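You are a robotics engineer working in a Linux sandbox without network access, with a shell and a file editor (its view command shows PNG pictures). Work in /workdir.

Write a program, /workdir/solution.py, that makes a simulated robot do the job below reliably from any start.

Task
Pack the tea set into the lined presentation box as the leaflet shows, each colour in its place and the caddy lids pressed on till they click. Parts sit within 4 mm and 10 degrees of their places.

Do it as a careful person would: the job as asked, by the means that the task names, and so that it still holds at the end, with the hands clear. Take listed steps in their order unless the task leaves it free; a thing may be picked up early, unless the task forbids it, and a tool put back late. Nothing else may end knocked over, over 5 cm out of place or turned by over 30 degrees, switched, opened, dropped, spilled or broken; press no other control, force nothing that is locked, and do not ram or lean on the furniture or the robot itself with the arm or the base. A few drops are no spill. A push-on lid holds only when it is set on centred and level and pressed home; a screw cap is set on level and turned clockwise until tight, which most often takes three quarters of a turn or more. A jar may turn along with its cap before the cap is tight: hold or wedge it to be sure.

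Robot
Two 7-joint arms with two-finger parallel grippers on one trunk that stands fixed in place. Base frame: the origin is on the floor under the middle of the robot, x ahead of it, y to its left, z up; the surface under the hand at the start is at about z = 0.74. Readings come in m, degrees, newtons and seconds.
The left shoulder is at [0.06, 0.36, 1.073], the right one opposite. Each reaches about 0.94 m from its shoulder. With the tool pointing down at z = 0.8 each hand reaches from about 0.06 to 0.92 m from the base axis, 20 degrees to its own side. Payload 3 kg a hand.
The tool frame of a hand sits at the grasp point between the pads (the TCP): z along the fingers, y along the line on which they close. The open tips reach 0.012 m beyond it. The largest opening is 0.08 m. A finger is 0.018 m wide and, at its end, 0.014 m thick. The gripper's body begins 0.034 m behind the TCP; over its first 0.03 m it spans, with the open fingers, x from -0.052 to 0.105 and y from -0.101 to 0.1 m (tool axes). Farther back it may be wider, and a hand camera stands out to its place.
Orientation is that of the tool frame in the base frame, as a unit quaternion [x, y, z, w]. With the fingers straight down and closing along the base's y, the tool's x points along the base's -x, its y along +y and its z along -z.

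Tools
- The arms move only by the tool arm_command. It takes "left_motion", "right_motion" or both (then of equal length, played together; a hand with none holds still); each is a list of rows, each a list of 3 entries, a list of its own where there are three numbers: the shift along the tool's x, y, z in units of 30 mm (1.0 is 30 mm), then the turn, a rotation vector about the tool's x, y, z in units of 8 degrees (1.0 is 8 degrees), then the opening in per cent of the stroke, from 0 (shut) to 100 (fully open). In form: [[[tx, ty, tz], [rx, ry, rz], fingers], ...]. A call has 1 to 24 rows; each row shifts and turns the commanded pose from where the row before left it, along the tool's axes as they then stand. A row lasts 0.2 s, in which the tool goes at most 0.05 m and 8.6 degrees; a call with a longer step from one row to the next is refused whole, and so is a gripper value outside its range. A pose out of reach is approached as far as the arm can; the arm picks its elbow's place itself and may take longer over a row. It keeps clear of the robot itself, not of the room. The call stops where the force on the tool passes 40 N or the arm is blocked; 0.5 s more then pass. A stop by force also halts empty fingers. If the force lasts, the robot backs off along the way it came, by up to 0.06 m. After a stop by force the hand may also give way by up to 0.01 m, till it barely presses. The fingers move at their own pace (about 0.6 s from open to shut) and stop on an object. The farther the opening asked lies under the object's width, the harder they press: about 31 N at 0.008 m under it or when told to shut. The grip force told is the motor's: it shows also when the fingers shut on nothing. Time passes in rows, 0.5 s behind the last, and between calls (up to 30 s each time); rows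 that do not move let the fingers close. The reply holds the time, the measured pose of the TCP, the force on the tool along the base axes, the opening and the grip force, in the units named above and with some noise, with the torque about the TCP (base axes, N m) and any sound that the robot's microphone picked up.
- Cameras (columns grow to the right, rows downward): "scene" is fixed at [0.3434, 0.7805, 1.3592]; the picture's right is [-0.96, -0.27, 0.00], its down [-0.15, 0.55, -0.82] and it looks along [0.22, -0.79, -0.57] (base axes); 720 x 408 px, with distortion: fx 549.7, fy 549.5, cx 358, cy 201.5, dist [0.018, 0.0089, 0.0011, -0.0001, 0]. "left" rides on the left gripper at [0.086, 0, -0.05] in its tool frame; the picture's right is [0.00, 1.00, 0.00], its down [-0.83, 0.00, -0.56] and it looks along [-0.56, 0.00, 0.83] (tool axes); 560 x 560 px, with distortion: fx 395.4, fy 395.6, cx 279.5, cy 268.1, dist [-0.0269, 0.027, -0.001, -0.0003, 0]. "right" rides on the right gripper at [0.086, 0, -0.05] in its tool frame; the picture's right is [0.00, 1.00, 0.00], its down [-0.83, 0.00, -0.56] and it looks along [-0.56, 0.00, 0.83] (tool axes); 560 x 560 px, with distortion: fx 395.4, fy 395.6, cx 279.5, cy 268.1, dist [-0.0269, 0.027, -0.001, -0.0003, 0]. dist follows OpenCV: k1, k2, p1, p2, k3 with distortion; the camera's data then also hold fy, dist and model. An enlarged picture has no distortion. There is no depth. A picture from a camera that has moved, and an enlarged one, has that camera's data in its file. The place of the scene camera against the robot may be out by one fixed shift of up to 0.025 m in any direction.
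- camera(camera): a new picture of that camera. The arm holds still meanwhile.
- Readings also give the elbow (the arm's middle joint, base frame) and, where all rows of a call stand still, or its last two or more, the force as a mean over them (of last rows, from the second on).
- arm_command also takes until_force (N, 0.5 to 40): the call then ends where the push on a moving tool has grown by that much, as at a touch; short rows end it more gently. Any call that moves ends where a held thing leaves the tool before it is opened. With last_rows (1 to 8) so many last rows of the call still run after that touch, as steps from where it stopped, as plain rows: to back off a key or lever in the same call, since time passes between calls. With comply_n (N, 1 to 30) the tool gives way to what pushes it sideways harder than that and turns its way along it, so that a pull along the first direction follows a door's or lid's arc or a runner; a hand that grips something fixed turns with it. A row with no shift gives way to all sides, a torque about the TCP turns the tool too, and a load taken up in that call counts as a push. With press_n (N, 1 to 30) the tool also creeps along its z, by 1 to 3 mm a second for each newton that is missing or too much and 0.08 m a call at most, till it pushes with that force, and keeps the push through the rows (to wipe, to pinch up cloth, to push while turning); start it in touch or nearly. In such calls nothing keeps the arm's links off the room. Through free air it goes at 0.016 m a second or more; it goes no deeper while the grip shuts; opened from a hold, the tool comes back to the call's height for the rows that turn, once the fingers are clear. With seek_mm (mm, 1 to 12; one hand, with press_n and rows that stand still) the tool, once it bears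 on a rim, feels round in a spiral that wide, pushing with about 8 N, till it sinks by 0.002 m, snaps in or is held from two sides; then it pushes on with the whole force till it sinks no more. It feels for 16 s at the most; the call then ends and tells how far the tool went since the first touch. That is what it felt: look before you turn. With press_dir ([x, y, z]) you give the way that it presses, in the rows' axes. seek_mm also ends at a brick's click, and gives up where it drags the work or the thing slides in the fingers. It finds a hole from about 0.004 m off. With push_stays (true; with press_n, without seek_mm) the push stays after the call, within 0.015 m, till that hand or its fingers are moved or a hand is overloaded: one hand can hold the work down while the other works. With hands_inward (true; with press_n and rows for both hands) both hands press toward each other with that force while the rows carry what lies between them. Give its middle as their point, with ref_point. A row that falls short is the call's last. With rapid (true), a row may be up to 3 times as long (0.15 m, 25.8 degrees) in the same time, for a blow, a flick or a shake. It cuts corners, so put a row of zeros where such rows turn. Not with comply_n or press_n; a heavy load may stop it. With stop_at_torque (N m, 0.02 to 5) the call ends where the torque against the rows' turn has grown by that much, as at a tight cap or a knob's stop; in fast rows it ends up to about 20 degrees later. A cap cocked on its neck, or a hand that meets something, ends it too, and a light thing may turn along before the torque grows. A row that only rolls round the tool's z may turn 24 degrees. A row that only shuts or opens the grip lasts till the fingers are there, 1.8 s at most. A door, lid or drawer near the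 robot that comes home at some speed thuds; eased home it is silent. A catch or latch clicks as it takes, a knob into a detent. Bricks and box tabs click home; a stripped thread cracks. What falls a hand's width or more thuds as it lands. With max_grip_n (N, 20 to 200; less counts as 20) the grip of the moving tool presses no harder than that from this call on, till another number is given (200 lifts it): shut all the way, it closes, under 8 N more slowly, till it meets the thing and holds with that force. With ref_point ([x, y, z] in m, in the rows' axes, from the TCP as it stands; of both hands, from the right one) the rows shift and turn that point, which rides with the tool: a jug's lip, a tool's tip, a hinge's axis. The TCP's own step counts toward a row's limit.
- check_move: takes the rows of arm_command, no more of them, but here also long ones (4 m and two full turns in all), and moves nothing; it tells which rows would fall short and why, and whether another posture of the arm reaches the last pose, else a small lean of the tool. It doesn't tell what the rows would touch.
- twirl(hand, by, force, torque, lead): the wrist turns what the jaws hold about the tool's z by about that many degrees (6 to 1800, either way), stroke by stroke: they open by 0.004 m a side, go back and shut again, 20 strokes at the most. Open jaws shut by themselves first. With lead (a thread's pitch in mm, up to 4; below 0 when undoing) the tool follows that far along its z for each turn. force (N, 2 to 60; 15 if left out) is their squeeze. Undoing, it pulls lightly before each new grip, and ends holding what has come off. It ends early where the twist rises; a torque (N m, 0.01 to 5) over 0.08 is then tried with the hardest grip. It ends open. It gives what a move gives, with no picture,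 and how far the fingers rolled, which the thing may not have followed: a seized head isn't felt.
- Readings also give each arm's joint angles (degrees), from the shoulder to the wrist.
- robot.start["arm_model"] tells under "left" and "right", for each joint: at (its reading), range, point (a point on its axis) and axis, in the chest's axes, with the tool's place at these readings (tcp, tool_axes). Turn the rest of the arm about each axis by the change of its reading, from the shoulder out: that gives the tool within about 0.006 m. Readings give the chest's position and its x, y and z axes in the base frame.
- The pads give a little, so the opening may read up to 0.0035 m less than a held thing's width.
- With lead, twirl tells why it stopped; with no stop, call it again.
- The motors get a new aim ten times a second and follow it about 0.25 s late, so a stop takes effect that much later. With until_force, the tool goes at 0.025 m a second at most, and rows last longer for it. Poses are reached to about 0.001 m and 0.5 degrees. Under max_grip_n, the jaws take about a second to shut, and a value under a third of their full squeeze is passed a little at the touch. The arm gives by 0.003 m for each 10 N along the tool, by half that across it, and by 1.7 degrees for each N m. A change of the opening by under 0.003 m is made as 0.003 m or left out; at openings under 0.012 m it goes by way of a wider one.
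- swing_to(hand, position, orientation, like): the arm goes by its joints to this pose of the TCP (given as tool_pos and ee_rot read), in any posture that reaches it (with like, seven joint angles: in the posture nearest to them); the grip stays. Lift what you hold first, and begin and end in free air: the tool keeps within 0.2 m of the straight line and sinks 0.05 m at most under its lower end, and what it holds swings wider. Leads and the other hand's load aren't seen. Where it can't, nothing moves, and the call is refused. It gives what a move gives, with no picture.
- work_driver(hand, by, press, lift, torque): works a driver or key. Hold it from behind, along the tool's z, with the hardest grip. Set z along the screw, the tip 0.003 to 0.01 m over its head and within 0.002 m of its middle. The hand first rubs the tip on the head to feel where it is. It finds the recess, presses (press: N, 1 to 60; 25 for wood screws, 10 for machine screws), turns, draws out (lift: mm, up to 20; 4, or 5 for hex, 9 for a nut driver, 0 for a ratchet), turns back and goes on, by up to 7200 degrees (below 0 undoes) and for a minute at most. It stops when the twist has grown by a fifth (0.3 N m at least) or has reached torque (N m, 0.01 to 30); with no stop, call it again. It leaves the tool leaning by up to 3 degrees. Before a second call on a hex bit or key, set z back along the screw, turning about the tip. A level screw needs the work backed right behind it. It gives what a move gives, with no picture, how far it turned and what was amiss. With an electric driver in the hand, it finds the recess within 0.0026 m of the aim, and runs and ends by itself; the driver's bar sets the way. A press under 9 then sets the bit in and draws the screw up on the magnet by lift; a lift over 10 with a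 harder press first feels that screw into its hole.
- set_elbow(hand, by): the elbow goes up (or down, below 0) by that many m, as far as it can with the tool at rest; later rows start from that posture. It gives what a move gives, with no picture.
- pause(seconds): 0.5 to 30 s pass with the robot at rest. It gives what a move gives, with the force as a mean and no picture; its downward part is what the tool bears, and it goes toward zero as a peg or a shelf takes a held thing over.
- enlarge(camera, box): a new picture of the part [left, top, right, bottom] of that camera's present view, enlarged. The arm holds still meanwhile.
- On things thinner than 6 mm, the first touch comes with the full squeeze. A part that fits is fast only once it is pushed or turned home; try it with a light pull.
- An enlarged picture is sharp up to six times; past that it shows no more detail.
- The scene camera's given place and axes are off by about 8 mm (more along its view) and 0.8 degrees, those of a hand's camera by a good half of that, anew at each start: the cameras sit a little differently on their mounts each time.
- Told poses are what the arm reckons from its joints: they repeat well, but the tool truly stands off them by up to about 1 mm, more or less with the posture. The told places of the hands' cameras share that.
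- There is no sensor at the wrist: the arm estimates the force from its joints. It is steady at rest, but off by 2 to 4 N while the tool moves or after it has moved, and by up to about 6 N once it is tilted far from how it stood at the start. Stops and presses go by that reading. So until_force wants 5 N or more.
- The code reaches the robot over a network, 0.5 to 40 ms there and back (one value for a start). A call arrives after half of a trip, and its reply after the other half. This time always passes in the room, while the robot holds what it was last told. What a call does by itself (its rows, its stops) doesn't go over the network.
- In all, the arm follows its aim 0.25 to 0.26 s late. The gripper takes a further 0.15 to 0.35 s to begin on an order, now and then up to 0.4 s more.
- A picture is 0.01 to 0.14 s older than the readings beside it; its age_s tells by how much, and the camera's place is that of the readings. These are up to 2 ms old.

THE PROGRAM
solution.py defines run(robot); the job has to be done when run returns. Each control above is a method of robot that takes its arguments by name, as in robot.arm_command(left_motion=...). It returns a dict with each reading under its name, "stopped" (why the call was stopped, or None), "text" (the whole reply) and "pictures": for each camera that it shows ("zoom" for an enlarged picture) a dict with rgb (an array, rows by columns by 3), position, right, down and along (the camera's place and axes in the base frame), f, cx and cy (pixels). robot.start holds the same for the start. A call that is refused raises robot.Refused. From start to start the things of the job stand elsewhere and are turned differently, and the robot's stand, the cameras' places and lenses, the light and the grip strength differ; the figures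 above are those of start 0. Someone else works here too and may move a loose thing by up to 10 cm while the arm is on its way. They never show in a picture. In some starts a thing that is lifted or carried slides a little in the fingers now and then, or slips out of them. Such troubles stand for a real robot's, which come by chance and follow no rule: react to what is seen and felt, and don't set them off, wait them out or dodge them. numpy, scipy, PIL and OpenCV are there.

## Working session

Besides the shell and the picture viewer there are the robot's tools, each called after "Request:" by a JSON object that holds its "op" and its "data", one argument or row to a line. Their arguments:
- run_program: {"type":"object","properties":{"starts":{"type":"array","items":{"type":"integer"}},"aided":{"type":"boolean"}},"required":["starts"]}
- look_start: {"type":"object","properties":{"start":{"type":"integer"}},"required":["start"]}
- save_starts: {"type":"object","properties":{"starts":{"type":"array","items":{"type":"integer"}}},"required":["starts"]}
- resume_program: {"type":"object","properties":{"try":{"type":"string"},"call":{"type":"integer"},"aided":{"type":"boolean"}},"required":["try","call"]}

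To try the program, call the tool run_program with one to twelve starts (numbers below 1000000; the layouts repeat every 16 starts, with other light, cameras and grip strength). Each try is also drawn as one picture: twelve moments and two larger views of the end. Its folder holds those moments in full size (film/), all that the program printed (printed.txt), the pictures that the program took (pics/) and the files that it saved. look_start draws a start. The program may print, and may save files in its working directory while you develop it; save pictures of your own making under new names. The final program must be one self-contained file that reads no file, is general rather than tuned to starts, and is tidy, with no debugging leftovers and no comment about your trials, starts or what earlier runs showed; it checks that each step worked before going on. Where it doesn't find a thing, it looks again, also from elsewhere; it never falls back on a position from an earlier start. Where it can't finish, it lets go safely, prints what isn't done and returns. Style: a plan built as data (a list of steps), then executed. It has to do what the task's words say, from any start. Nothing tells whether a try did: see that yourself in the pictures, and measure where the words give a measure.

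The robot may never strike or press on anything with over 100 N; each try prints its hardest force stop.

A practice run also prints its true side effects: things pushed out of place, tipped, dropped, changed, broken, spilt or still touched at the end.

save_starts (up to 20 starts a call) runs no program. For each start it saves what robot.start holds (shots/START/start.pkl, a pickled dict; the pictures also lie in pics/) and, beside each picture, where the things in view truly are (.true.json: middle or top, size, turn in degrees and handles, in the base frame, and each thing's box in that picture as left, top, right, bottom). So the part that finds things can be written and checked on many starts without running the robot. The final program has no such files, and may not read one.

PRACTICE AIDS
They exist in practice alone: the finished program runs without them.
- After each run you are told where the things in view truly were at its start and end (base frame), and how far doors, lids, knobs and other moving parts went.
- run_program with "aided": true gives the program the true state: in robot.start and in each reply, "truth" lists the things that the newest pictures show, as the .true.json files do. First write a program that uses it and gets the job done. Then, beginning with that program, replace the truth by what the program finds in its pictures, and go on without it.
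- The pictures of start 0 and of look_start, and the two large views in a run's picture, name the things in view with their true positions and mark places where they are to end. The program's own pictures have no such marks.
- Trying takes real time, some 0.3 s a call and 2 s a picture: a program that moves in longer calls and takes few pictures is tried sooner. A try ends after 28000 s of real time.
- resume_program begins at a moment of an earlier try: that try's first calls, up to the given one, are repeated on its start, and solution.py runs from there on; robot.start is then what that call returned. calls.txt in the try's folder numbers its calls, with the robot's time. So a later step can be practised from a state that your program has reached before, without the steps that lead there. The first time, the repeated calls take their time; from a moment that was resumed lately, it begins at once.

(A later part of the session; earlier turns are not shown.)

```bash
cd /workdir; cat src/20_vision.py src/35_strays.py
```

```text
# ---------------------------------------------------------------------------
# Pictures
# ---------------------------------------------------------------------------

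OPPONENT = np.array([[1 / 3, 1 / 3, 1 / 3], [1, -1, 0], [0.5, 0.5, -1]]).T


class View:
    """One picture of a hand camera, free of distortion, with the hand's state at that time."""

    def __init__(self, picture, eye, tool, width):
        self.eye, self.tool, self.width = eye, tool, width
        self.lens = np.array([[picture["f"], 0, picture["cx"] - 0.5],
                              [0, picture.get("fy", picture["f"]), picture["cy"] - 0.5], [0, 0, 1]])
        self.size = picture["rgb"].shape[1::-1]
        grid = cv2.initUndistortRectifyMap(self.lens, np.array(picture.get("dist", [0.0] * 5), float),
                                           None, self.lens, self.size, cv2.CV_32FC1)
        smooth = cv2.GaussianBlur(picture["rgb"].astype(np.float32), (0, 0), 0.7)
        self.image = cv2.remap(smooth, *grid, cv2.INTER_CUBIC, borderMode=cv2.BORDER_REPLICATE).clip(0, 255)
        axes = np.array([picture["right"], picture["down"], picture["along"]], float).T
        self.told = frame(Rotation.from_matrix(axes).as_matrix(), picture["position"])
        self.place()

    def place(self):
        """Apply the camera's mounting correction and blank out the fingers."""
        self.pose = self.told @ self.eye.mount
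        self.origin = self.pose[:3, 3]
        self.matrix = self.lens @ inverse(self.pose)[:3]
        self.open = np.zeros(self.size[::-1], np.uint8)
        self.open[4:-4, 4:-4] = 1
        for box in finger_boxes(self.width):
            self.blank(apply(self.tool, corners(box, self.eye.slack)))

    def copy(self):
        twin = copy.copy(self)
        twin.open = self.open.copy()
        return twin

    def blank(self, points):
        """Ignore the part of the picture that these points' hull covers."""
        points = points[(points - self.origin) @ self.pose[:3, 2] > 0.01]
        if len(points):
            cv2.fillConvexPoly(self.open, cv2.convexHull(self.project(points).round().astype(np.int32)), 0)

    def strike(self, shape, pose, floor):
        """Ignore the edges of a shape at this pose."""
        for edges in outlines(shape, pose, [self], 0, floor):
            along = edges.across[:, None, ::-1] * [[-3, 3], [3, -3]]
            cv2.polylines(self.open, (edges.pixels[:, None] + along).round().astype(np.int32), False, 0, 2)

    def covers(self, pose, span):
        """Whether anything within the span of a pose may be in the picture."""
        depth = (pose[:3, 3] - self.origin) @ self.pose[:3, 2]
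        return depth > 0.02 and np.abs(self.project(pose[:3, 3]) / self.size - 0.5).max() < 0.5 + span / depth

    def project(self, points):
        q = points @ self.matrix[:, :3].T + self.matrix[:, 3]
        return q[..., :2] / np.maximum(q[..., 2:], 1e-4)

    def shows(self, pixels):
        u, v = (np.clip(pixels[..., k], 0, self.size[k] - 1).round().astype(int) for k in (0, 1))
        return self.open[v, u] > 0

    def sample(self, pixels):
        grid = pixels.astype(np.float32).reshape(len(pixels), -1, 2)
        values = cv2.remap(self.image, grid, None, cv2.INTER_LINEAR, borderMode=cv2.BORDER_REPLICATE)
        return values.reshape(*pixels.shape[:-1], 3)

    def flatten(self, chart, height):
        """The picture laid onto a level plane, and where on it the picture is of use."""
        plane = np.array([[0, chart.cell, chart.low[0]], [chart.cell, 0, chart.low[1]], [0, 0, height], [0, 0, 1]])
        warp, size = self.matrix @ plane, chart.shape[::-1]
        flat = cv2.warpPerspective(self.image, warp, size, flags=cv2.INTER_LINEAR | cv2.WARP_INVERSE_MAP)
        seen = cv2.warpPerspective(self.open, warp, size, flags=cv2.INTER_NEAREST | cv2.WARP_INVERSE_MAP)
        rows, columns = np.ogrid[:size[1], :size[0]]
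        ahead = warp[2, 0] * columns + warp[2, 1] * rows + warp[2, 2] > 0.03
        return flat, (cv2.erode(seen, np.ones((3, 3))) > 0) & ahead


class Eye:
    """What is known of one hand camera: how it sits on its mount, and how it renders the table."""

    def __init__(self):
        self.mount = np.eye(4)
        self.slack = 8 * MM
        self.wood = None


class Chart:
    """A grid over a part of the table; rows run along x, columns along y."""

    def __init__(self, low, high, cell):
        self.low, self.cell = np.array(low, float), cell
        self.shape = tuple(int(n) + 1 for n in (np.array(high) - self.low) / cell)

    def places(self, rows, columns):
        return self.low + self.cell * np.stack([rows, columns], -1)


class Edges:
    """How strongly a picture changes across a predicted outline, on either side of it."""
    STEP = 0.5

    def __init__(self, view, points, tangents, reach):
        pixels = view.project(points)
        along = unit(view.project(points + 1e-4 * tangents) - pixels)
        across = along[:, ::-1] * [1, -1]
        keep = view.shows(pixels) & view.shows(pixels + 3 * across) & view.shows(pixels - 3 * across)
        self.view, self.points, self.pixels, self.across = view, points[keep], pixels[keep], across[keep]
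        self.middle = int(reach / self.STEP)
        self.offsets = np.arange(-self.middle, self.middle + 1) * self.STEP
        self.strength = np.zeros((0, len(self.offsets)))
        if keep.any():
            steps = np.arange(-self.middle - 1, self.middle + 2) * self.STEP
            line = self.pixels[:, None] + steps[:, None] * self.across[:, None]
            colours = sum(view.sample(line + k * along[keep, None]) for k in (-1.2, 0, 1.2)) / 3
            self.strength = np.linalg.norm(colours[:, 2:] - colours[:, :-2], axis=2)
            self.strength /= colours.mean((1, 2))[:, None] + 60

    def slopes(self, twists, pivot):
        """Pixels across the outline for a unit of each twist about the pivot."""
        shifts = twists[:, None, :3] + np.cross(twists[:, None, 3:], self.points - pivot)
        return ((self.view.project(self.points + 1e-5 * shifts) - self.pixels) * self.across).sum(2).T / 1e-5

    def support(self, offsets, blur):
        """Total evidence of an edge for each column of trial offsets, which may be out by the blur."""
        index = (offsets / self.STEP + self.middle).round().clip(0, 2 * self.middle).astype(int)
        evidence = self.strength / (self.strength + 0.03 + 0.5 * self.strength.max(1, keepdims=True, initial=0))
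        return np.take_along_axis(gaussian_filter1d(evidence, blur / self.STEP), index, 1).sum(0)

    def nearest(self, spread):
        """Offset of the likeliest edge at each point, and the trust in it."""
        g = self.strength
        peak = np.zeros_like(g)
        peak[:, 1:-1] = g[:, 1:-1] * (g[:, 1:-1] >= g[:, :-2]) * (g[:, 1:-1] > g[:, 2:])
        best = (peak * np.exp(-0.5 * (self.offsets / spread) ** 2)).argmax(1).clip(1, g.shape[1] - 2)
        rows = np.arange(len(g))
        before, at, after = g[rows, best - 1], g[rows, best], g[rows, best + 1]
        fine = np.clip(0.5 * (before - after) / np.minimum(before - 2 * at + after, -1e-9), -1, 1)
        found = peak[rows, best] ** 2
        return self.offsets[best] + self.STEP * fine, found / (found + 0.022 ** 2)


def outlines(shape, pose, views, reach, floor):
    """The edge evidence round a shape's outline in each view that shows some of it."""
    found = []
    for view in views:
        if not view.covers(pose, shape.span):
            continue
        points, tangents = shape.outline(apply(inverse(pose), view.origin))
        points, tangents = apply(pose, points), tangents @ pose[:3, :3].T
        above = points[:, 2] > floor
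        pixels = reach * view.lens[0, 0] / np.linalg.norm(view.origin - pose[:3, 3])
        edges = Edges(view, points[above], tangents[above], 4 + min(pixels, 60))
        if len(edges.points) >= 8:
            edges.share = len(edges.points) / above.sum()
            found.append(edges)
    return found


Match = namedtuple("Match", "pose score seen count", defaults=(0.0, 0.0, 0))


def fit(shape, pose, views, freedom, pivot=None, floor=0.0):
    """Move a shape till its outline lies on the pictures' edges.

    freedom holds the twists by which the pose may be off, each as large as it is likely to get.
    The match tells which share of the outline found an edge, and how many whole outlines, and points, were in view.
    """
    freedom = np.array(freedom, float)
    pivot = pose[:3, 3] if pivot is None else pivot
    reach = np.linalg.norm(freedom[:, :3], axis=1).max() + shape.span * np.linalg.norm(freedom[:, 3:], axis=1).max()
    amounts, span, blur = np.zeros(len(freedom)), 1.0, np.inf
    while blur > 0.6:
        groups = outlines(shape, twisted(pose, amounts @ freedom, pivot), views, 1.2 * span * reach, floor)
        if not groups:
            return Match(pose)
        slopes = [edges.slopes(freedom, pivot) for edges in groups]
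        effect = span * np.sqrt((np.vstack(slopes) ** 2).mean(0))
        counts = np.ceil(np.clip(effect / 0.6, 1, (3000 ** (1 / len(freedom)) - 1) / 2)).astype(int)
        steps = np.stack(np.meshgrid(*[np.linspace(-span, span, 2 * n + 1) for n in counts])).reshape(len(freedom), -1)
        blur = np.linalg.norm(effect / counts) / 3.5
        support = sum(edges.support(slope @ steps, blur) for edges, slope in zip(groups, slopes))
        trials = amounts[:, None] + steps
        amounts, span = trials[:, (support * (1 - 0.04 * (trials ** 2).sum(0))).argmax()], span / 2
    for spread in (2.0, 1.5, 1.0, None):
        moved = twisted(pose, amounts @ freedom, pivot)
        groups = outlines(shape, moved, views, 0, floor)
        if not groups:
            return Match(pose)
        offsets, trust = np.hstack([edges.nearest(spread or 1.0) for edges in groups])
        if spread is None:
            hits = trust * np.exp(-(offsets / 1.5) ** 4)
            return Match(moved, hits.mean(), sum(edges.share for edges in groups), len(hits))
        slope = np.vstack([edges.slopes(freedom, pivot) for edges in groups])
        amounts = amounts + robust_step(slope, offsets, trust, 0.5 * spread, amounts)


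def robust_step(slope, offsets, trust, scale, amounts):
    """Least squares that discounts outliers and holds the amounts near zero where the edges say little."""
    step = np.zeros(slope.shape[1])
    for _ in range(5):
        weight = trust / (1 + ((offsets - slope @ step) / scale) ** 2)
        step = np.linalg.solve(slope.T @ (slope * weight[:, None]) + 2 * np.eye(len(step)),
                               slope.T @ (weight * offsets) - 2 * amounts)
    return step


def on_table(shift, turn=0.0):
    """The freedom of a thing that stands on a level surface."""
    twists = [[shift, 0, 0, 0, 0, 0], [0, shift, 0, 0, 0, 0]]
    return twists + [[0, 0, 0, 0, 0, np.radians(turn)]] if turn else twists


def edge_directions(image):
    """Direction (as a doubled angle) and clearness of the edge at each pixel."""
    image = np.log(image + 40)
    gx, gy = cv2.Sobel(image, -1, 0, 1, scale=1 / 8), cv2.Sobel(image, -1, 1, 0, scale=1 / 8)
    xx, yy, xy = (cv2.transform(product, np.ones((1, 3))) for product in (gx * gx, gy * gy, gx * gy))
    return (xx - yy + 2j * xy) / (xx + yy + 0.05 ** 2)


def edge_field(views, chart, height):
    """The edges on which the views agree at this height."""
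    total, weights = np.zeros(chart.shape, np.complex64), np.full(chart.shape, 0.25, np.float32)
    for view in views:
        flat, seen = view.flatten(chart, height)
        total += seen * edge_directions(flat)
        weights += seen
    return total / weights


def propose(shape, field, chart, foot, count, yaws):
    """The poses at which the shape's level edges agree best with an edge field."""
    points, tangents = shape.plan
    half = int(np.hypot(points[:, 0], points[:, 1]).max() / chart.cell) + 3
    best, turns = np.full(chart.shape, -1, np.float32), np.zeros(chart.shape)
    parts = np.ascontiguousarray(field.real), np.ascontiguousarray(field.imag)
    for yaw in yaws:
        turn = level(0, 0, 0, yaw)
        rows, columns = (apply(turn, points)[:, :2] / chart.cell).round().astype(int).T + half
        direction = -unit(apply(turn, tangents)[:, :2]).dot([1, 1j]) ** 2
        response = 0
        for part, weights in zip(parts, (direction.real, direction.imag)):
            kernel = np.zeros((2 * half + 1,) * 2, np.float32)
            np.add.at(kernel, (rows, columns), weights / len(weights))
            response = response + cv2.filter2D(part, -1, kernel, borderType=cv2.BORDER_CONSTANT)
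        turns[response > best] = yaw
        best = np.maximum(best, response)
    rows, columns = np.nonzero((best == cv2.dilate(best, np.ones((11, 11)))) & (best > 0.1))
    order = np.argsort(-best[rows, columns])[:count]
    return [level(*chart.places(rows[k], columns[k]), foot, turns[rows[k], columns[k]]) for k in order]


def calibrate(views, box, pose, height_doubt):
    """Find how one camera sits on its mount, and the box's pose, from the box's edges in several views."""
    eye = views[0].eye
    sizes = np.diag([8 * MM] * 3 + [0.02] * 3)
    moves = np.diag([0.02, 0.02, height_doubt, 0, 0, 0.1])[[0, 1, 2, 5]]
    amounts = np.r_[np.r_[eye.mount[:3, 3], Rotation.from_matrix(eye.mount[:3, :3]).as_rotvec()] / np.diag(sizes),
                    np.zeros(4)]
    for spread in (8, 6, 4, 3, 2, 1.5, 1, 1):
        moved, slopes, found = twisted(pose, amounts[6:] @ moves, pose[:3, 3]), [], []
        for edges in outlines(box, moved, views, 3 * spread * MM, 0.0):
            axes = edges.view.pose[:3, :3]
            twists = np.hstack([sizes[:, :3] @ axes.T, sizes[:, 3:] @ axes.T])
            slopes.append(np.hstack([-edges.slopes(twists, edges.view.origin), edges.slopes(moves, moved[:3, 3])]))
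            found.append(edges.nearest(spread))
        if not found:
            return Match(pose)
        offsets, trust = np.hstack(found)
        amounts += robust_step(np.vstack(slopes), offsets, trust, 0.4 * spread, amounts)
        eye.mount, eye.slack = twisted(np.eye(4), amounts[:6] @ sizes, np.zeros(3)), 1.5 * MM
        for view in views:
            view.place()
    return fit(box, twisted(pose, amounts[6:] @ moves, pose[:3, 3]), views, on_table(MM, 0.3))


def colours(view, points):
    """The colours of those points that the view shows."""
    pixels = view.project(points)
    return view.sample(pixels[:, None])[:, 0][view.shows(pixels)]


def tint(views, points):
    """Median colour at these points against the table's: (brightness, redness, yellowness) as log ratios."""
    seen = np.vstack([(colours(view, points) + 8) / (view.eye.wood + 8) for view in views])
    return np.median(np.log(seen) @ OPPONENT, axis=0) if len(seen) else np.full(3, np.nan)


# ---------------------------------------------------------------------------
# Finding a part that has been moved or has fallen, however it lies
# ---------------------------------------------------------------------------

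LINING_TINT = (-0.1, 0.04, 0.4)


def likeness(view, colour):
    """How much more each pixel looks like this colour than like the table or the lining, from 0 to 1."""
    hue = np.log((view.image + 8) / (view.eye.wood + 8)) @ OPPONENT
    own, wood, lining = (np.exp(-(((hue - other) / [0.8, 0.1 + 0.3 * abs(other[1]), 0.14]) ** 2).sum(2))
                         for other in (colour, (0, 0, 0), LINING_TINT))
    return np.float32(view.open * own / (own + 3 * (wood + lining) + 0.15))


class Lookout:
    """A blurred piece of a view, which tells for many places at once how well a shape would fit there."""
    PIXEL, REACH, HALF = 2 * MM, 28, 80

    def __init__(self, view, places, colour):
        self.view, self.centre = view, view.project(places.mean(0))
        self.zoom = np.linalg.norm(view.origin - places.mean(0)) / view.lens[0, 0] / self.PIXEL
        field = edge_directions(view.image) * view.open
        warp = np.c_[self.zoom * np.eye(2), self.HALF - self.zoom * self.centre]
        layers = [cv2.warpAffine(cv2.GaussianBlur(np.float32(layer), (0, 0), 0.75 / self.zoom), warp,
                                 (2 * self.HALF + 1,) * 2) for layer in (field.real, field.imag, likeness(view, colour))]
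        self.windows = np.lib.stride_tricks.sliding_window_view(np.array(layers), (2 * self.REACH + 1,) * 2, (1, 2))
        self.shifts = self.pixels(places, self.REACH)

    def pixels(self, points, limit):
        """Rows and columns of points, counted from `limit` short of the centre."""
        return ((self.view.project(points) - self.centre) * self.zoom + limit).round().clip(0, 2 * limit).astype(int).T[::-1]

    def answer(self, shape, pose, body):
        """The evidence of edges and colour for the shape, once it is shifted from the centre to each place."""
        points, tangents = (column[::2] for column in shape.outline(apply(inverse(pose), self.view.origin)))
        points, tangents = apply(pose, points), tangents @ pose[:3, :3].T
        direction = ((unit(self.view.project(points + 1e-4 * tangents) - self.view.project(points))) @ [1j, 1]) ** 2
        rows, columns = self.pixels(points, self.HALF - self.REACH)
        edges = np.tensordot(np.float32([direction.real, direction.imag]), self.windows[:2, rows, columns], 2)
        rows, columns = self.pixels(apply(pose, body), self.HALF - self.REACH)
        return (0.2 * self.windows[2, rows, columns].mean(0) - edges / (len(points) + 40))[tuple(self.shifts)]


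def tumbles(part, views, spot, ground):
    """Rough poses for a part near a spot: the likeliest few that are upright, on the side and upside down."""
    steps = np.arange(-30, 31, 2.4) * MM
    places = np.stack(np.meshgrid(steps + spot[0], steps + spot[1], np.arange(2, 76, 2.4) * MM + ground), -1).reshape(-1, 3)
    lookouts, centre = [Lookout(view, places, part.colour) for view in views], part.shape.height / 2 * UP
    chance = np.random.default_rng(0)
    body, middle = centre + 0.75 * (chance.choice(part.shape.skin, 24) - centre), places.mean(0)

    def placed(turn):
        answer = sum(lookout.answer(part.shape, frame(turn, middle - turn @ centre), body) for lookout in lookouts)
        answer[places[:, 2] + ((part.shape.hull - centre) @ turn[2]).min() < ground - 4 * MM] = 0
        return answer.max(), frame(turn, places[answer.argmax()] - turn @ centre)

    def likeliest(found, count):
        kept = {}
        for _, pose in sorted(found, key=lambda pair: -pair[0]):
            like = kept.setdefault(lean_of(pose) // 60, [])
            if len(like) < count and not any(same_pose(part, pose, other) for other in like):
                like.append(pose)
        return sum(kept.values(), [])

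    turns = Rotation.random(1200 if part.kind.turns else 250, random_state=0).as_matrix()
    found = likeliest(map(placed, turns), 6)
    found = [placed(turn @ pose[:3, :3]) for pose in found for turn in turn_matrix(chance.normal(size=(24, 3)) * 8)]
    return likeliest(found, 4)


def same_pose(part, pose, other):
    centre, cosines = part.shape.height / 2 * UP, (pose[:3, :3] * other[:3, :3]).sum(0)
    return (np.linalg.norm(apply(pose, centre) - apply(other, centre)) < 6 * MM and cosines[2] > 0.96
            and (cosines[0] > 0.9 or not part.kind.turns))


def patches(scene, part, views, area):
    """Spots that show the part's colour where no known thing does, the clearest and nearest first."""
    chart, heights = Chart(*area, 4 * MM), scene.table + np.arange(10, 65, 12) * MM
    totals, counts = np.zeros((2, len(heights), *chart.shape))
    for view in map(View.copy, views):
        for other in scene.known(but=part):
            if other is scene.leaflet or other.colour == part.colour:
                view.blank(other.skin())
        view.image = likeness(view, part.colour)
        for total, count, height in zip(totals, counts, heights):
            flat, seen = (cv2.GaussianBlur(np.float32(layer), (0, 0), 3) for layer in view.flatten(chart, height))
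            total += seen * np.sqrt(flat / (seen + 0.1))
            count += seen
    places, worth = chart.places(*np.indices(chart.shape)), (totals / (counts + 0.5)).max(0)
    worth[worth < 0.2] = -np.inf
    if part.pose is not None:
        worth -= np.linalg.norm(places - part.middle[:2], axis=2) + 0.3 * (cKDTree(scene.taken).query(places)[0] < 12 * MM)
    while np.isfinite(worth.max()):
        spot = places.reshape(-1, 2)[worth.argmax()]
        yield np.r_[spot, scene.table + 0.025]
        worth[np.linalg.norm(places - spot, axis=2) < 0.033] = -np.inf


def pin_down(scene, part, views, spot):
    """The pose near a spot at which the part explains most of the edges that no known thing does."""
    views = sorted((view for view in views if view.covers(frame(np.eye(3), spot), 0) and view.shows(view.project(spot))),
                   key=lambda view: np.linalg.norm(view.origin - spot))[:4]
    if len(views) < 2:
        return Match(None)
    views, centre = [view.copy() for view in views], part.shape.height / 2 * UP
    for view, other in itertools.product(views, scene.known(but=part)):
        if other is not scene.rack and view.covers(other.pose, other.shape.span):
            view.strike(other.shape, other.pose, scene.floor(other, other.pose))
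    matches = [Match(None)]
    for pose in tumbles(part, views, spot, scene.table + scene.over_box(spot, -0.03) * Case.FLOOR):
        for shift, turn in ((2.5 * MM, 7), (1.5 * MM, 4)):
            middle, axes = apply(pose, centre), pose[:3, :3].T[:3 if part.kind.turns else 2]
            freedom = [*shift * np.eye(3, 6), *np.c_[0 * axes, np.radians(turn) * axes]]
            match = fit(part.shape, pose, views, freedom, middle, scene.over_box(middle) * (scene.table + Case.LINING))
            pose = match.pose
        sunk = apply(pose, part.shape.hull)[:, 2].min() < scene.table + scene.over_box(middle, -0.01) * Case.FLOOR - 4 * MM
        clutter = part.pose is not None and cKDTree(scene.taken).query(middle[:2])[0] < 6 * MM
        if not (sunk or clutter or match.seen < 0.9 or scene.mistaken(part, pose, views)):
            matches.append(match)
    return max(matches, key=lambda match: (match.score - 0.55) * match.count)
```

```bash
cd /workdir; cat src/30_scene.py src/40_reach.py
```

```text
# ---------------------------------------------------------------------------
# The scene: where everything is
# ---------------------------------------------------------------------------

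TABLE_HEIGHT = 0.74
WORK_AREA = (0.28, -0.56), (1.02, 0.50)
SIDE_TABLE = (0.2, -0.11, -0.28)
RACK_FLOOR = 5 * MM
RISE = [0, 0, 2 * MM, 0, 0, 0]


class Trouble(Exception):
    """Something did not go as expected; the job looks again and goes on from what it finds."""


class Thing:
    def __init__(self, name, sort, colour=None):
        self.name, self.kind, self.shape, self.colour = name, sort, sort.shape, colour
        self.pose = None        # where it was last seen
        self.lost = True        # it is not there any more, or has not been seen yet
        self.held = False
        self.base = None        # the thing in or on which it sits, once it is packed
        self.clicked = False

    @property
    def place(self):
        return self.pose[:3, 3]

    @property
    def middle(self):
        return apply(self.pose, self.shape.height / 2 * UP)

    def skin(self):
        return apply(self.pose, self.shape.skin)


def colour_error(found, expected):
    """About 1 where a colour is too far off to be the expected one."""
    error = np.linalg.norm((found - expected) / [0.6, 0.2 + 0.25 * abs(expected[1]), 0.17])
    return error if np.isfinite(error) else 9.0


def best_turn(sort, pose, views, lead=0.0):
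    """The pose turned about its own axis so that the part's marks show best, if that is better by the lead."""
    if not sort.marks or not views:
        return pose
    turns = np.arange(0, 360, 3 if isinstance(sort.shape, Round) else 180)
    poses, answer = pose @ level(0, 0, 0, turns), np.zeros(len(turns))
    shares = np.array([1 / np.linalg.norm(view.origin - pose[:3, 3]) for view in views])
    for (points, weights), (view, share) in itertools.product(sort.marks, zip(views, shares / shares.sum())):
        pixels = view.project(points @ poses[:, :3, :3].transpose(0, 2, 1) + pose[:3, 3])
        values, shown = (view.sample(pixels) / view.eye.wood @ weights).mean(1), view.shows(pixels).all(1)
        if shown.any():
            answer += share * shown * (values - np.median(values[shown]))
    if len(turns) > 2:
        answer = gaussian_filter1d(answer, 1.5, mode="wrap") - gaussian_filter1d(answer, 10, mode="wrap")
    return poses[answer.argmax()] if answer.max() > answer[0] + lead else pose


class Scene:
    def __init__(self):
        self.table = TABLE_HEIGHT
        self.parts = {name: Thing(name, *look) for name, look in PARTS.items()}
        self.box, self.leaflet, self.rack = Thing("box", BOX), Thing("leaflet", LEAFLET), Thing("rack", RACK)
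        self.clutter = np.zeros((0, 3))     # the rough outline of whatever else stands about
        self.taken = np.zeros((0, 2))       # places that are not bare table

    def __getitem__(self, name):
        return self.box if name == "box" else self.parts[name]

    def known(self, but=None):
        things = [self.box, self.leaflet, self.rack, *self.parts.values()]
        return [thing for thing in things if not (thing.lost or thing.held or thing is but)]

    def obstacles(self, but=None):
        return np.vstack([thing.skin() for thing in self.known(but)])

    def over_box(self, points, margin=0.0):
        return (np.abs(apply(inverse(self.box.pose), points)[..., :2]) < BOX.shape.half + margin).all(-1)

    def seat(self, step, poses=None):
        """Where a step's part belongs, with its base where it is or at one of the given poses."""
        x, y, z, turn = step.seat
        base = self[step.base].pose if poses is None else poses[self[step.base]]
        return level(*apply(base, np.array([x, y, z]) * MM), yaw_of(self.box.pose) + turn)

    def move(self, thing, pose):
        """Note a thing's new pose; what sits in it goes along."""
        for rider in self.parts.values():
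            if rider.base is thing:
                self.move(rider, pose @ inverse(thing.pose) @ rider.pose)
        thing.pose, thing.lost = pose, False

    # -- measuring a thing whose place is roughly known

    def vessel(self, thing, pose):
        """The part on which a thing at this pose sits, if there is one."""
        return next((other for other in self.known(but=thing) if other.colour and overlap(other, pose[:3, 3])
                     and other.place[2] < pose[2, 3] - other.shape.height / 2), None)

    def floor(self, thing, pose):
        """The height below which the outline of a thing at this pose is hidden by what it sits in."""
        if vessel := self.vessel(thing, pose):
            return vessel.place[2] + vessel.shape.height - 2 * MM
        if thing is not self.box and self.over_box(pose[:3, 3]):
            return self.table + Case.LINING + MM
        racked = thing.kind is COASTER and pose[2, 3] > self.table + RACK_FLOOR / 2
        return self.table + RACK.shape.height if racked else 0.0

    def clear_view(self, view, thing, pose):
        """The view without what stands in front of a thing at this pose."""
        view, vessel = view.copy(), self.vessel(thing, pose)
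        distance = np.linalg.norm((pose[:3, 3] - view.origin)[:2])
        for other in self.known(but=thing):
            if other is self.box:
                hides = not self.over_box(pose[:3, 3]) and self.over_box(np.linspace(pose[:3, 3], view.origin)).any()
            elif other in (self.leaflet, self.rack, vessel):
                hides = False
            else:
                hides = (thing is self.box or overlap(other, pose[:3, 3])
                         or np.linalg.norm((other.place - view.origin)[:2]) < distance)
            if hides:
                skin = other.skin()
                view.blank(skin[skin[:, 2] >= self.floor(other, other.pose) - 2 * MM])
        return view

    def measure(self, thing, views, freedom, pose=None):
        """Fit a thing near a pose, or turned round there if its marks say so. Another part's colour scores nothing."""
        pose = thing.pose if pose is None else pose
        views = [self.clear_view(view, thing, pose) for view in views if view.covers(pose, thing.shape.span)]
        match = fit(thing.shape, pose, views, freedom, floor=self.floor(thing, pose))
        lead, margin = (0.1, -0.04) if thing.kind is PITCHER or thing.kind is POT_LID else (0, 0.02)
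        turned = best_turn(thing.kind, match.pose, views, lead)
        if abs(wrap(yaw_of(turned) - yaw_of(match.pose))) > 5:
            other = fit(thing.shape, turned, views, freedom, floor=self.floor(thing, pose))
            match = other if other.score > match.score + margin else match
        return match._replace(score=0.0) if match.seen and self.mistaken(thing, match.pose, views) else match

    def mistaken(self, thing, pose, views):
        """Whether the views show another part's colour at this pose."""
        if not thing.colour:
            return False
        found = tint(views, apply(pose, thing.kind.paint))
        errors = [colour_error(found, other.colour) for other in self.parts.values() if other.kind is thing.kind]
        return colour_error(found, thing.colour) > 1.3 and min(errors) < 0.6

    def remeasure(self, thing, views):
        """Measure a standing part again. Tells whether it was there."""
        match = self.measure(thing, views, standing(thing.kind, 4 * MM))
        thing.lost = match.score < 0.5 or match.seen < 0.25
        if not thing.lost:
            self.move(thing, match.pose)
        return not thing.lost

    def measure_box(self, views):
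        """Measure the box again, ever farther from where it was. Tells whether it may still be there."""
        pose = raised(self.box.pose, self.table - self.box.place[2])
        for shift in np.array([2, 6, 14]) * MM:
            match = self.measure(self.box, views, on_table(shift, 250 * shift) + [RISE], pose)
            if match.score > 0.8:
                break
        if match.score > 0.8 and match.seen > 0.08:
            self.move(self.box, match.pose)
        return match.score > 0.8 or match.seen < 0.08

    def measure_held(self, thing, view, hold):
        """A held part's pose in the tool's frame, or None. It may have slid down between the pads, and swung."""
        pose, pivot, across = view.tool @ hold, view.tool[:3, 3], view.tool[:3, 1]
        ahead = unit(np.cross(across, UP))
        slips = np.array([np.r_[MM * ahead, 0, 0, 0], np.r_[MM * np.cross(across, ahead), 0, 0, 0],
                          np.r_[0, 0, 0, np.radians(across)]])
        spin = [np.r_[0, 0, 0, pose[:3, 2]] * (0.06 if isinstance(thing.shape, Round) else 0.02)]
        freedom = [*2.2 * slips, np.r_[1.2 * MM * across, 0, 0, 0]] + (spin if thing.kind.turns else [])

        def best_of(starts):
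            matches = [fit(thing.shape, twisted(pose, np.dot(start, slips), pivot), [view], freedom, pivot)
                       for start in itertools.product(*starts)]
            return max(matches, key=lambda match: match.score)

        best = best_of([[0], [0], [0]])
        for doubt, margin, starts in ((0.93, 0.06, [[0], range(3, 19, 3), [0]]),
                                      (0.72, 0.12, [(-4, 0, 4), range(0, 17, 4), range(-20, 21, 5)])):
            if best.score < doubt and (slid := best_of(starts)).score > best.score + margin:
                best = slid
        return inverse(view.tool) @ best.pose if best.score > 0.55 else None

    def sits_right(self, step, views):
        """Whether the views show a packed part at its seat; None if they leave that open."""
        part, seat = self[step.part], self.seat(step)
        start, freedom = level(*seat[:3, 3], yaw_of(part.pose)), standing(part.kind, 3 * MM)
        if part.kind is COASTER:    # the slot holds its foot, but lets it lean
            freedom = on_table(MM, 1) + [np.r_[0, 0, 0, np.radians(6) * start[:3, 1]]]
        match = self.measure(part, views, freedom, start)
        for height in np.array([3, 7, 11]) * MM if match.score < 0.9 else ():
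            higher = self.measure(part, views, freedom + [RISE], raised(start, height))
            if higher.score > match.score + 0.1 and higher.pose[2, 3] > seat[2, 3]:
                match = higher
        if match.seen < 0.2:
            return None
        if match.score < 0.45:
            return False
        self.move(part, match.pose)
        off = inverse(seat) @ match.pose
        middle = apply(off, part.shape.height / 2 * UP)
        turn = min((abs(wrap(yaw_of(off) - turn)) for turn in part.kind.turns or ()), default=0)
        play = (3.2 if step.base == "box" else 5) * MM      # a vessel has some play of its own
        if np.linalg.norm(middle[:2]) > play or off[2, 3] > 3 * MM or turn > (16 if part.kind is POT_LID else 8):
            return False
        return match.score > 0.62 or None

    def review(self, views, area):
        """Measure again what the views show, and search the area for what is not where it was."""
        if not self.measure_box(views):
            self.move(self.box, self.find_box(views).pose)
        loose = [thing for thing in self.parts.values() if thing.base is None and not thing.held]
        for thing in loose:
            if thing.pose is not None and self.measure(thing, views, standing(thing.kind, MM)).seen > 0.7:
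                self.remeasure(thing, views)
        for in_box in (False, True):
            self.search([thing for thing in loose if thing.lost], views, area, in_box)

    # -- searching

    def find_box(self, views):
        chart = Chart(*WORK_AREA, 4 * MM)
        field = edge_field(views, chart, self.table + Case.LINING)
        poses = propose(BOX.shape, field, chart, self.table, 3, np.arange(0, 360, 4))
        matches = [fit(BOX.shape, pose, views, on_table(8 * MM, 2)) for pose in poses]
        best = max(matches, key=lambda match: match.score * min(match.seen, 1), default=None)
        if not best or best.score < 0.2:
            raise Trouble("the box was not found")
        return best

    def find_leaflet(self, views):
        chart = Chart(*WORK_AREA, 4 * MM)
        poses = propose(LEAFLET.shape, edge_field(views, chart, self.table + 5 * MM), chart, self.table, 12,
                        np.arange(-40, 41, 2))
        freedom = [[8 * MM, 0, 0, 0, 0, 0], [0, 60 * MM, 0, 0, 0, 0], [0, 0, 0, 0, 0, 0.025]]
        matches = [fit(LEAFLET.shape, pose, views, freedom) for pose in poses]
        best = max(matches, key=lambda match: match.score * min(match.seen, 1), default=None)
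        if best and best.score > 0.55:
            self.move(self.leaflet, fit(LEAFLET.shape, best.pose, views, on_table(12 * MM, 0.5)).pose)

    def sightings(self, sort, views, chart, fields, foot):
        """Matches of one kind of part standing at this height, each with its colour."""
        top = round(foot + sort.shape.plan[0][0, 2], 3)
        if top not in fields:
            fields[top] = edge_field(views, chart, top)
        yaws = np.arange(0, 180, 4) if isinstance(sort.shape, Angular) else [0]
        for pose in propose(sort.shape, fields[top], chart, foot, 28 if sort is CUP else 14, yaws):
            in_box = self.over_box(pose[:3, 3])
            if in_box != (foot > self.table + RACK_FLOOR + MM):
                continue
            pose = best_turn(sort, pose, views)
            match = fit(sort.shape, pose, views, standing(sort, 2.5 * MM), floor=in_box * (self.table + Case.LINING))
            if match.score > (0.68 if in_box else 0.5) and match.seen > 0.45:
                yield match, tint(views, apply(match.pose, sort.paint))

    def search(self, things, views, area, in_box=False):
        """Share the best sightings out among lost parts: one spot each, the nearer to where it was, the better."""
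        chart, fields, offers = Chart(*area, 1.5 * MM), {}, []
        for sort in {id(thing.kind): thing.kind for thing in things}.values():
            feet = (Case.FLOOR, Case.LINING) if in_box else (0, RACK_FLOOR) if sort is COASTER else (0,)
            for foot in feet:
                for match, colour in self.sightings(sort, views, chart, fields, self.table + foot):
                    offers += [(thing, match, colour) for thing in things if thing.kind is sort]
        spots, best = [], {}
        for thing, match, colour in offers:
            place = match.pose[:3, 3]
            if colour_error(colour, thing.colour) > 1 or any(
                    overlap(other, place) for other in self.known() if other.colour):
                continue
            away = np.linalg.norm((place - (self.box if thing.pose is None else thing).place)[:2])
            worth = 1 + match.score - 0.3 * colour_error(colour, thing.colour) - 2 * away * (thing.kind is CUP)
            spot = next((k for k, other in enumerate(spots) if np.linalg.norm(other - place[:2]) < 14 * MM), len(spots))
            if spot == len(spots):
                spots.append(place[:2])
            key = things.index(thing), spot
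            if worth > best.get(key, (0,))[0]:
                best[key] = worth, match.pose
        table = np.zeros((len(things), len(spots)))
        for key, (worth, _) in best.items():
            table[key] = worth
        for key in zip(*linear_sum_assignment(-table)):
            if key in best:
                self.move(things[key[0]], best[key][1])

    def find_rack(self):
        """The rack lies under the coasters."""
        poses = [thing.pose for thing in self.known() if thing.kind is COASTER]
        if poses:
            self.move(self.rack, level(*np.mean(poses, 0)[:2, 3], self.table, yaw_of(poses[0])))

    def take_stock(self, views):
        """Calibrate each camera on the box, then find the leaflet, the parts and whatever else stands about."""
        groups = [[view for view in views if view.eye is eye] for eye in dict.fromkeys(view.eye for view in views)]
        poses = []
        for group in groups:
            match = calibrate(group, BOX.shape, self.find_box(group).pose, 0.01)
            if match.score < 0.7:
                raise Trouble("the box was not found")
            poses.append(match.pose)
        if abs(np.mean(poses, 0)[2, 3] - self.table) > 3 * MM:
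            self.table = np.mean(poses, 0)[2, 3]
        for group, pose in zip(groups, poses):
            self.move(self.box, calibrate(group, BOX.shape, raised(pose, self.table - pose[2, 3]), 0).pose)
            self.learn_wood(group)
        self.find_leaflet(views)
        self.search(list(self.parts.values()), views, WORK_AREA)
        self.find_rack()
        self.carve(views)

    def learn_wood(self, views):
        """The table's colour in one camera's pictures."""
        grid = np.stack(np.meshgrid(np.arange(0.33, 0.85, 0.02), np.arange(-0.36, 0.38, 0.02), self.table), -1)
        grid = grid.reshape(-1, 3)[~self.over_box(grid.reshape(-1, 3), 0.03)]
        views[0].eye.wood = np.median(np.vstack([colours(view, grid) for view in views]), 0)

    def carve(self, views):
        """Outline whatever else stands about: the space through which no view sees a bare table top."""
        chart = Chart(np.array(WORK_AREA[0]) - 0.06, np.array(WORK_AREA[1]) + 0.04, 6 * MM)
        cells = chart.places(*np.indices(chart.shape))
        explained = cKDTree(self.obstacles()[:, :2]).query(cells, distance_upper_bound=0.02)[0] < 13 * MM
        heights, cross = self.table + np.arange(0, 0.2, 0.012), cv2.getStructuringElement(cv2.MORPH_CROSS, (3, 3))
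        bare = np.array([np.any([bare_tops(view, chart, height) for view in views], 0) for height in heights])
        solid = np.any([cv2.morphologyEx(np.uint8(~explained & ~wood), cv2.MORPH_OPEN, cross) for wood in bare[:2, 0]], 0)
        self.taken = cells[solid]
        solid &= ~verge(solid)
        footprint, layers = cv2.dilate(np.uint8(solid), cross) > 0, []
        for height, (wood, grey) in zip(heights, bare):
            borne = cv2.dilate(np.uint8(solid), cross, iterations=2) > 0
            solid = borne & footprint & ~wood & ~(grey & (cells[..., 1] > 0))
            wide = cv2.dilate(np.uint8(solid), cross)
            shell = cells[wide > cv2.erode(wide, cross)]
            layers.append(np.c_[shell, np.full(len(shell), height + 6 * MM)])
        self.clutter = np.vstack(layers)


def bare_tops(view, chart, height):
    """Where on a level plane a view sees through to the wooden table, and where to the grey one on its left."""
    flat, seen = view.flatten(chart, height)
    hue = np.log((flat + 8) / (view.eye.wood + 8)) @ OPPONENT
    glare = (flat[..., 0] > 235) & (flat[..., 2] < flat[..., 0] - 25) & (flat[..., 1] > 190)
    return (seen & (glare | (np.abs(hue) < [0.9, 0.07, 0.11]).all(2)),
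            seen & (np.abs(hue - SIDE_TABLE) < [0.25, 0.05, 0.07]).all(2))


def verge(solid):
    """The strip of a chart just beyond the table's near and left edges, where nothing stands."""
    rows, columns = np.indices(solid.shape)
    near, left = np.argmax(solid.mean(1) < 0.6), solid.shape[1] - np.argmax(solid.mean(0)[::-1] < 0.6)
    return (rows < near + 2) | ((columns >= left - 2) & (columns < left + 6))


def standing(sort, shift):
    """The freedom of a part that stands upright."""
    return on_table(shift, 15 if sort is TEAPOT else 5 if sort.turns else 0)


def overlap(thing, place):
    """Whether a sighting at this place is just the known thing."""
    return np.linalg.norm((thing.place - place)[:2]) < (12 if thing.kind is COASTER else 20) * MM


# ---------------------------------------------------------------------------
# Reach and room: which poses a hand can take, and how it gets from one to another.
# A stance is a tool pose as (x, y, z, yaw, pitch, roll), with the yaw counted the way the wrist has to turn.
# ---------------------------------------------------------------------------

RELEASE_PLAYS = np.array([12, 6, 2.4]) * MM


def pose_of(stances):
    return frame(attitude(stances[..., 3:]), stances[..., :3])


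def between(start, end, stride, turn):
    """Evenly spaced stances after the start, up to the end, no further apart than the stride and the turn."""
    change = end - start
    count = int(max(np.linalg.norm(change[:3]) / stride, np.linalg.norm(change[3:]) / turn)) + 1
    return np.linspace(start, end, count + 1)[1:]


class Arm:
    """The reach of one arm with its elbow up."""
    UPPER, FORE, FLANGE, OFFSET = 0.3266, 0.3928, 0.207, 0.088

    def __init__(self, shoulder):
        self.shoulder, self.side = np.array(shoulder), np.sign(shoulder[1])

    def forearm(self, wrist):
        span = np.linalg.norm(wrist, axis=-1)
        bend = np.arccos(np.clip((span ** 2 + self.FORE ** 2 - self.UPPER ** 2) / (2 * span * self.FORE), -1, 1))
        slope = (np.arcsin(wrist[..., 2] / span) - bend - np.radians(12.1))[..., None]
        return np.cos(slope) * unit(wrist * [1, 1, 0]) + np.sin(slope) * UP

    def posture(self, tools):
        """The wrist's place as seen from the shoulder, and how far it swings, bends and twists from mid-range."""
        ahead = tools[..., :3, 2]
        flange = tools[..., :3, 3] - self.FLANGE * ahead - self.shoulder
        across = unit(np.cross(ahead, flange * [1, 1, 0]))
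        out = np.cross(across, ahead)
        forearm = self.forearm(flange - self.OFFSET * out)
        bend = np.arctan2(dot(forearm, out), dot(forearm, ahead))
        swing = np.arctan2(dot(forearm, across), np.maximum(dot(forearm, out), 0.25))
        twist = np.degrees(np.arctan2(dot(tools[..., :3, 0], across), -dot(tools[..., :3, 0], out)))
        wrist = flange - self.OFFSET * (np.cos(swing)[..., None] * out + np.sin(swing)[..., None] * across)
        return wrist, self.side * np.degrees(swing), np.degrees(bend), wrap(self.side * twist + 45)

    def strain(self, tools):
        """The price of holding these poses; infinite where the arm can't."""
        wrist, swing, bend, twist = self.posture(tools)
        return (np.interp(np.linalg.norm(wrist, axis=-1), [0.2, 0.69, 0.71, 0.7178], [0, 0, 0.6, 2], np.inf, np.inf)
                + np.interp(np.abs(swing), [15, 45], [0, 2], right=np.inf)
                + np.interp(bend, [-15, 0, 12], [6, 3, 0], left=np.inf)
                + np.interp(np.abs(twist), [159, 161], [0, 0.5], right=np.inf)
                + np.interp(np.abs(twist + swing), [140, 159, 164, 205], [0, 1, 4, 6], right=np.inf)
                + np.interp(self.side * tools[..., 1, 3], [-0.28, -0.1], [1, 0], left=np.inf))

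    def stance(self, tools):
        angles = angles_of(tools[..., :3, :3])
        out = tools[..., :3, 3] - self.shoulder
        middle = np.degrees(np.arctan2(out[..., 1], out[..., 0])) - 45 * self.side
        angles[..., 0] = middle + wrap(angles[..., 0] - middle)
        return np.concatenate([tools[..., :3, 3], angles], -1)

    def drawn_in(self, stance, radius):
        """The stance moved toward the shoulder till it is within this radius of it."""
        out = (stance[:3] - self.shoulder)[:2]
        return np.r_[self.shoulder[:2] + out * min(1, radius / np.linalg.norm(out)), stance[2:]]


class Room:
    """What a hand has to keep off: the table, things at given poses, and the clutter, whose outline is only rough."""

    def __init__(self, scene, poses):
        points = np.vstack([np.zeros(3)] + [apply(pose, thing.shape.skin) for thing, pose in poses.items()]) - MM * UP
        self.table, self.points, self.clutter = scene.table, np.asfortranarray(points), np.asfortranarray(scene.clutter)
        self.tall = cKDTree(self.points[self.points[:, 2] > self.table + 0.035])

    def gap(self, tools, boxes, limit):
        boxes, rise = np.asarray(boxes), tools[:, 2, :3]
        lowest = (rise @ boxes.sum(1).T - np.abs(rise) @ (boxes[:, 1] - boxes[:, 0]).T).min(1) / 2 + tools[:, 2, 3]
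        return np.minimum(gaps(self.points, tools, boxes, limit), lowest - self.table + MM)

    def body_gap(self, arm, tools, limit):
        wrist = arm.shoulder + arm.posture(tools)[0]
        return np.minimum(self.gap(tools, HAND_BOXES, limit), self.tall.query(wrist, distance_upper_bound=0.1)[0] - 0.075)

    def rate(self, arm, tools, grasps, letting_go=False):
        """The price of gripping or letting go at each tool pose, and the opening that leaves the most room there."""
        plays, ease = (RELEASE_PLAYS, 1.2 * MM) if letting_go else (grasps.plays, 0)
        price, opening = arm.strain(tools), np.zeros(len(tools))
        live = np.isfinite(price)
        if live.any():
            price[live] += crowding(self.body_gap(arm, tools[live], 7 * MM))
            live = np.isfinite(price)
        if live.any():
            fingers = [finger_boxes(grasps.width + play) for play in plays]
            room = np.array([self.gap(tools[live], boxes, min(play / 2 + MM, 7 * MM))
                             for boxes, play in zip(fingers, plays)])
            clutter = gaps(self.clutter, tools[live], [*HAND_BOXES, *fingers[0]], 10 * MM)
            price[live] += crowding(room.max(0) + ease) + np.interp(clutter / MM, [-5, 0, 10], [10, 3, 0], np.inf)
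            opening[live] = grasps.width + plays[room.argmax(0)]
        return price, opening

    def route(self, arm, start, goal, boxes, loaded):
        """Stances from one tool pose to another: up, across as low as is safe, and down. The boxes ride along."""
        ends, whole = np.array([start, goal]), [*HAND_BOXES, *boxes]
        end_gaps = gaps(self.clutter, ends, whole, 0.02)
        lowest = self.table + 0.06 - (np.vstack([corners(box) for box in boxes]) @ start[2, :3]).min()
        start, goal = arm.stance(start), arm.stance(goal)
        best, best_price = None, 18
        for price, across in crossings(arm, start, goal, lowest, loaded):
            if price >= best_price:
                continue
            stances = np.vstack([across[0]] + [between(a, b, 0.02, 7) for a, b in zip(across, across[1:])])
            tools, away = pose_of(stances), np.linalg.norm(stances[:, None, :3] - ends[:, :3, 3], axis=2)
            price += arm.strain(tools[away[:, 0] > 0.01]).max(initial=0) / 3
            price += 20 * (np.abs(arm.stance(tools) - stances).max() > 90)
            if price < best_price:      # near its ends the way can't be clearer of the clutter than they are
                clutter = (gaps(self.clutter, tools, whole, 0.02) - (end_gaps + away / 6).min(1).clip(max=0)).min()
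                price += np.interp(clutter / MM, [-3, 0, 8, 20], [20, 7, 2.5, 0])
            if price < best_price:
                gap = min(self.body_gap(arm, tools, 0.02).min(), self.gap(tools, boxes, 0.02).min())
                price += np.interp(gap / MM, [-3, 2, 8, 20], [20, 8, 3, 0])
            if price < best_price:
                best, best_price = [start, *across, goal], price
        if best is None:
            raise Trouble("there is no clear way for the hand")
        return best


def crossings(arm, start, goal, lowest, loaded):
    """Ways across from above one stance to above another, each with its price: plain ones, then random detours."""
    def above(end, height):
        return np.r_[end[:2], max(end[2], lowest + height), end[3:]]

    for height, (detour, radius), upright in itertools.product(
            (0, 0.02, 0.04, 0.07, 0.11, 0.16, 0.23), enumerate((1.0, 0.76, 0.68, 0.6)), range(2 - loaded)):
        first, last = above(start, height), above(goal, height)
        inner = [arm.drawn_in(end, radius) * ([1, 1, 1, 1, 0, 0] if upright else 1) for end in (first, last)]
        yield 8 * height + 0.3 * detour + 0.2 * upright, [first, *inner, last]
    chance = np.random.default_rng(0)
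    for _ in range(600):
        ends = np.array([above(end, chance.uniform(-0.04, 0.09)) for end in (start, goal)])
        shifts = chance.normal(size=(2, 6)) * chance.uniform(size=(2, 1)) * [0.12, 0.12, 0.08, 25, 0, 0]
        shifts[:, 2] = np.abs(shifts[:, 2])
        yield 1.5 + 4 * np.linalg.norm(shifts[:, :3], axis=1).sum(), [ends[0], *(ends + shifts), ends[1]]
```

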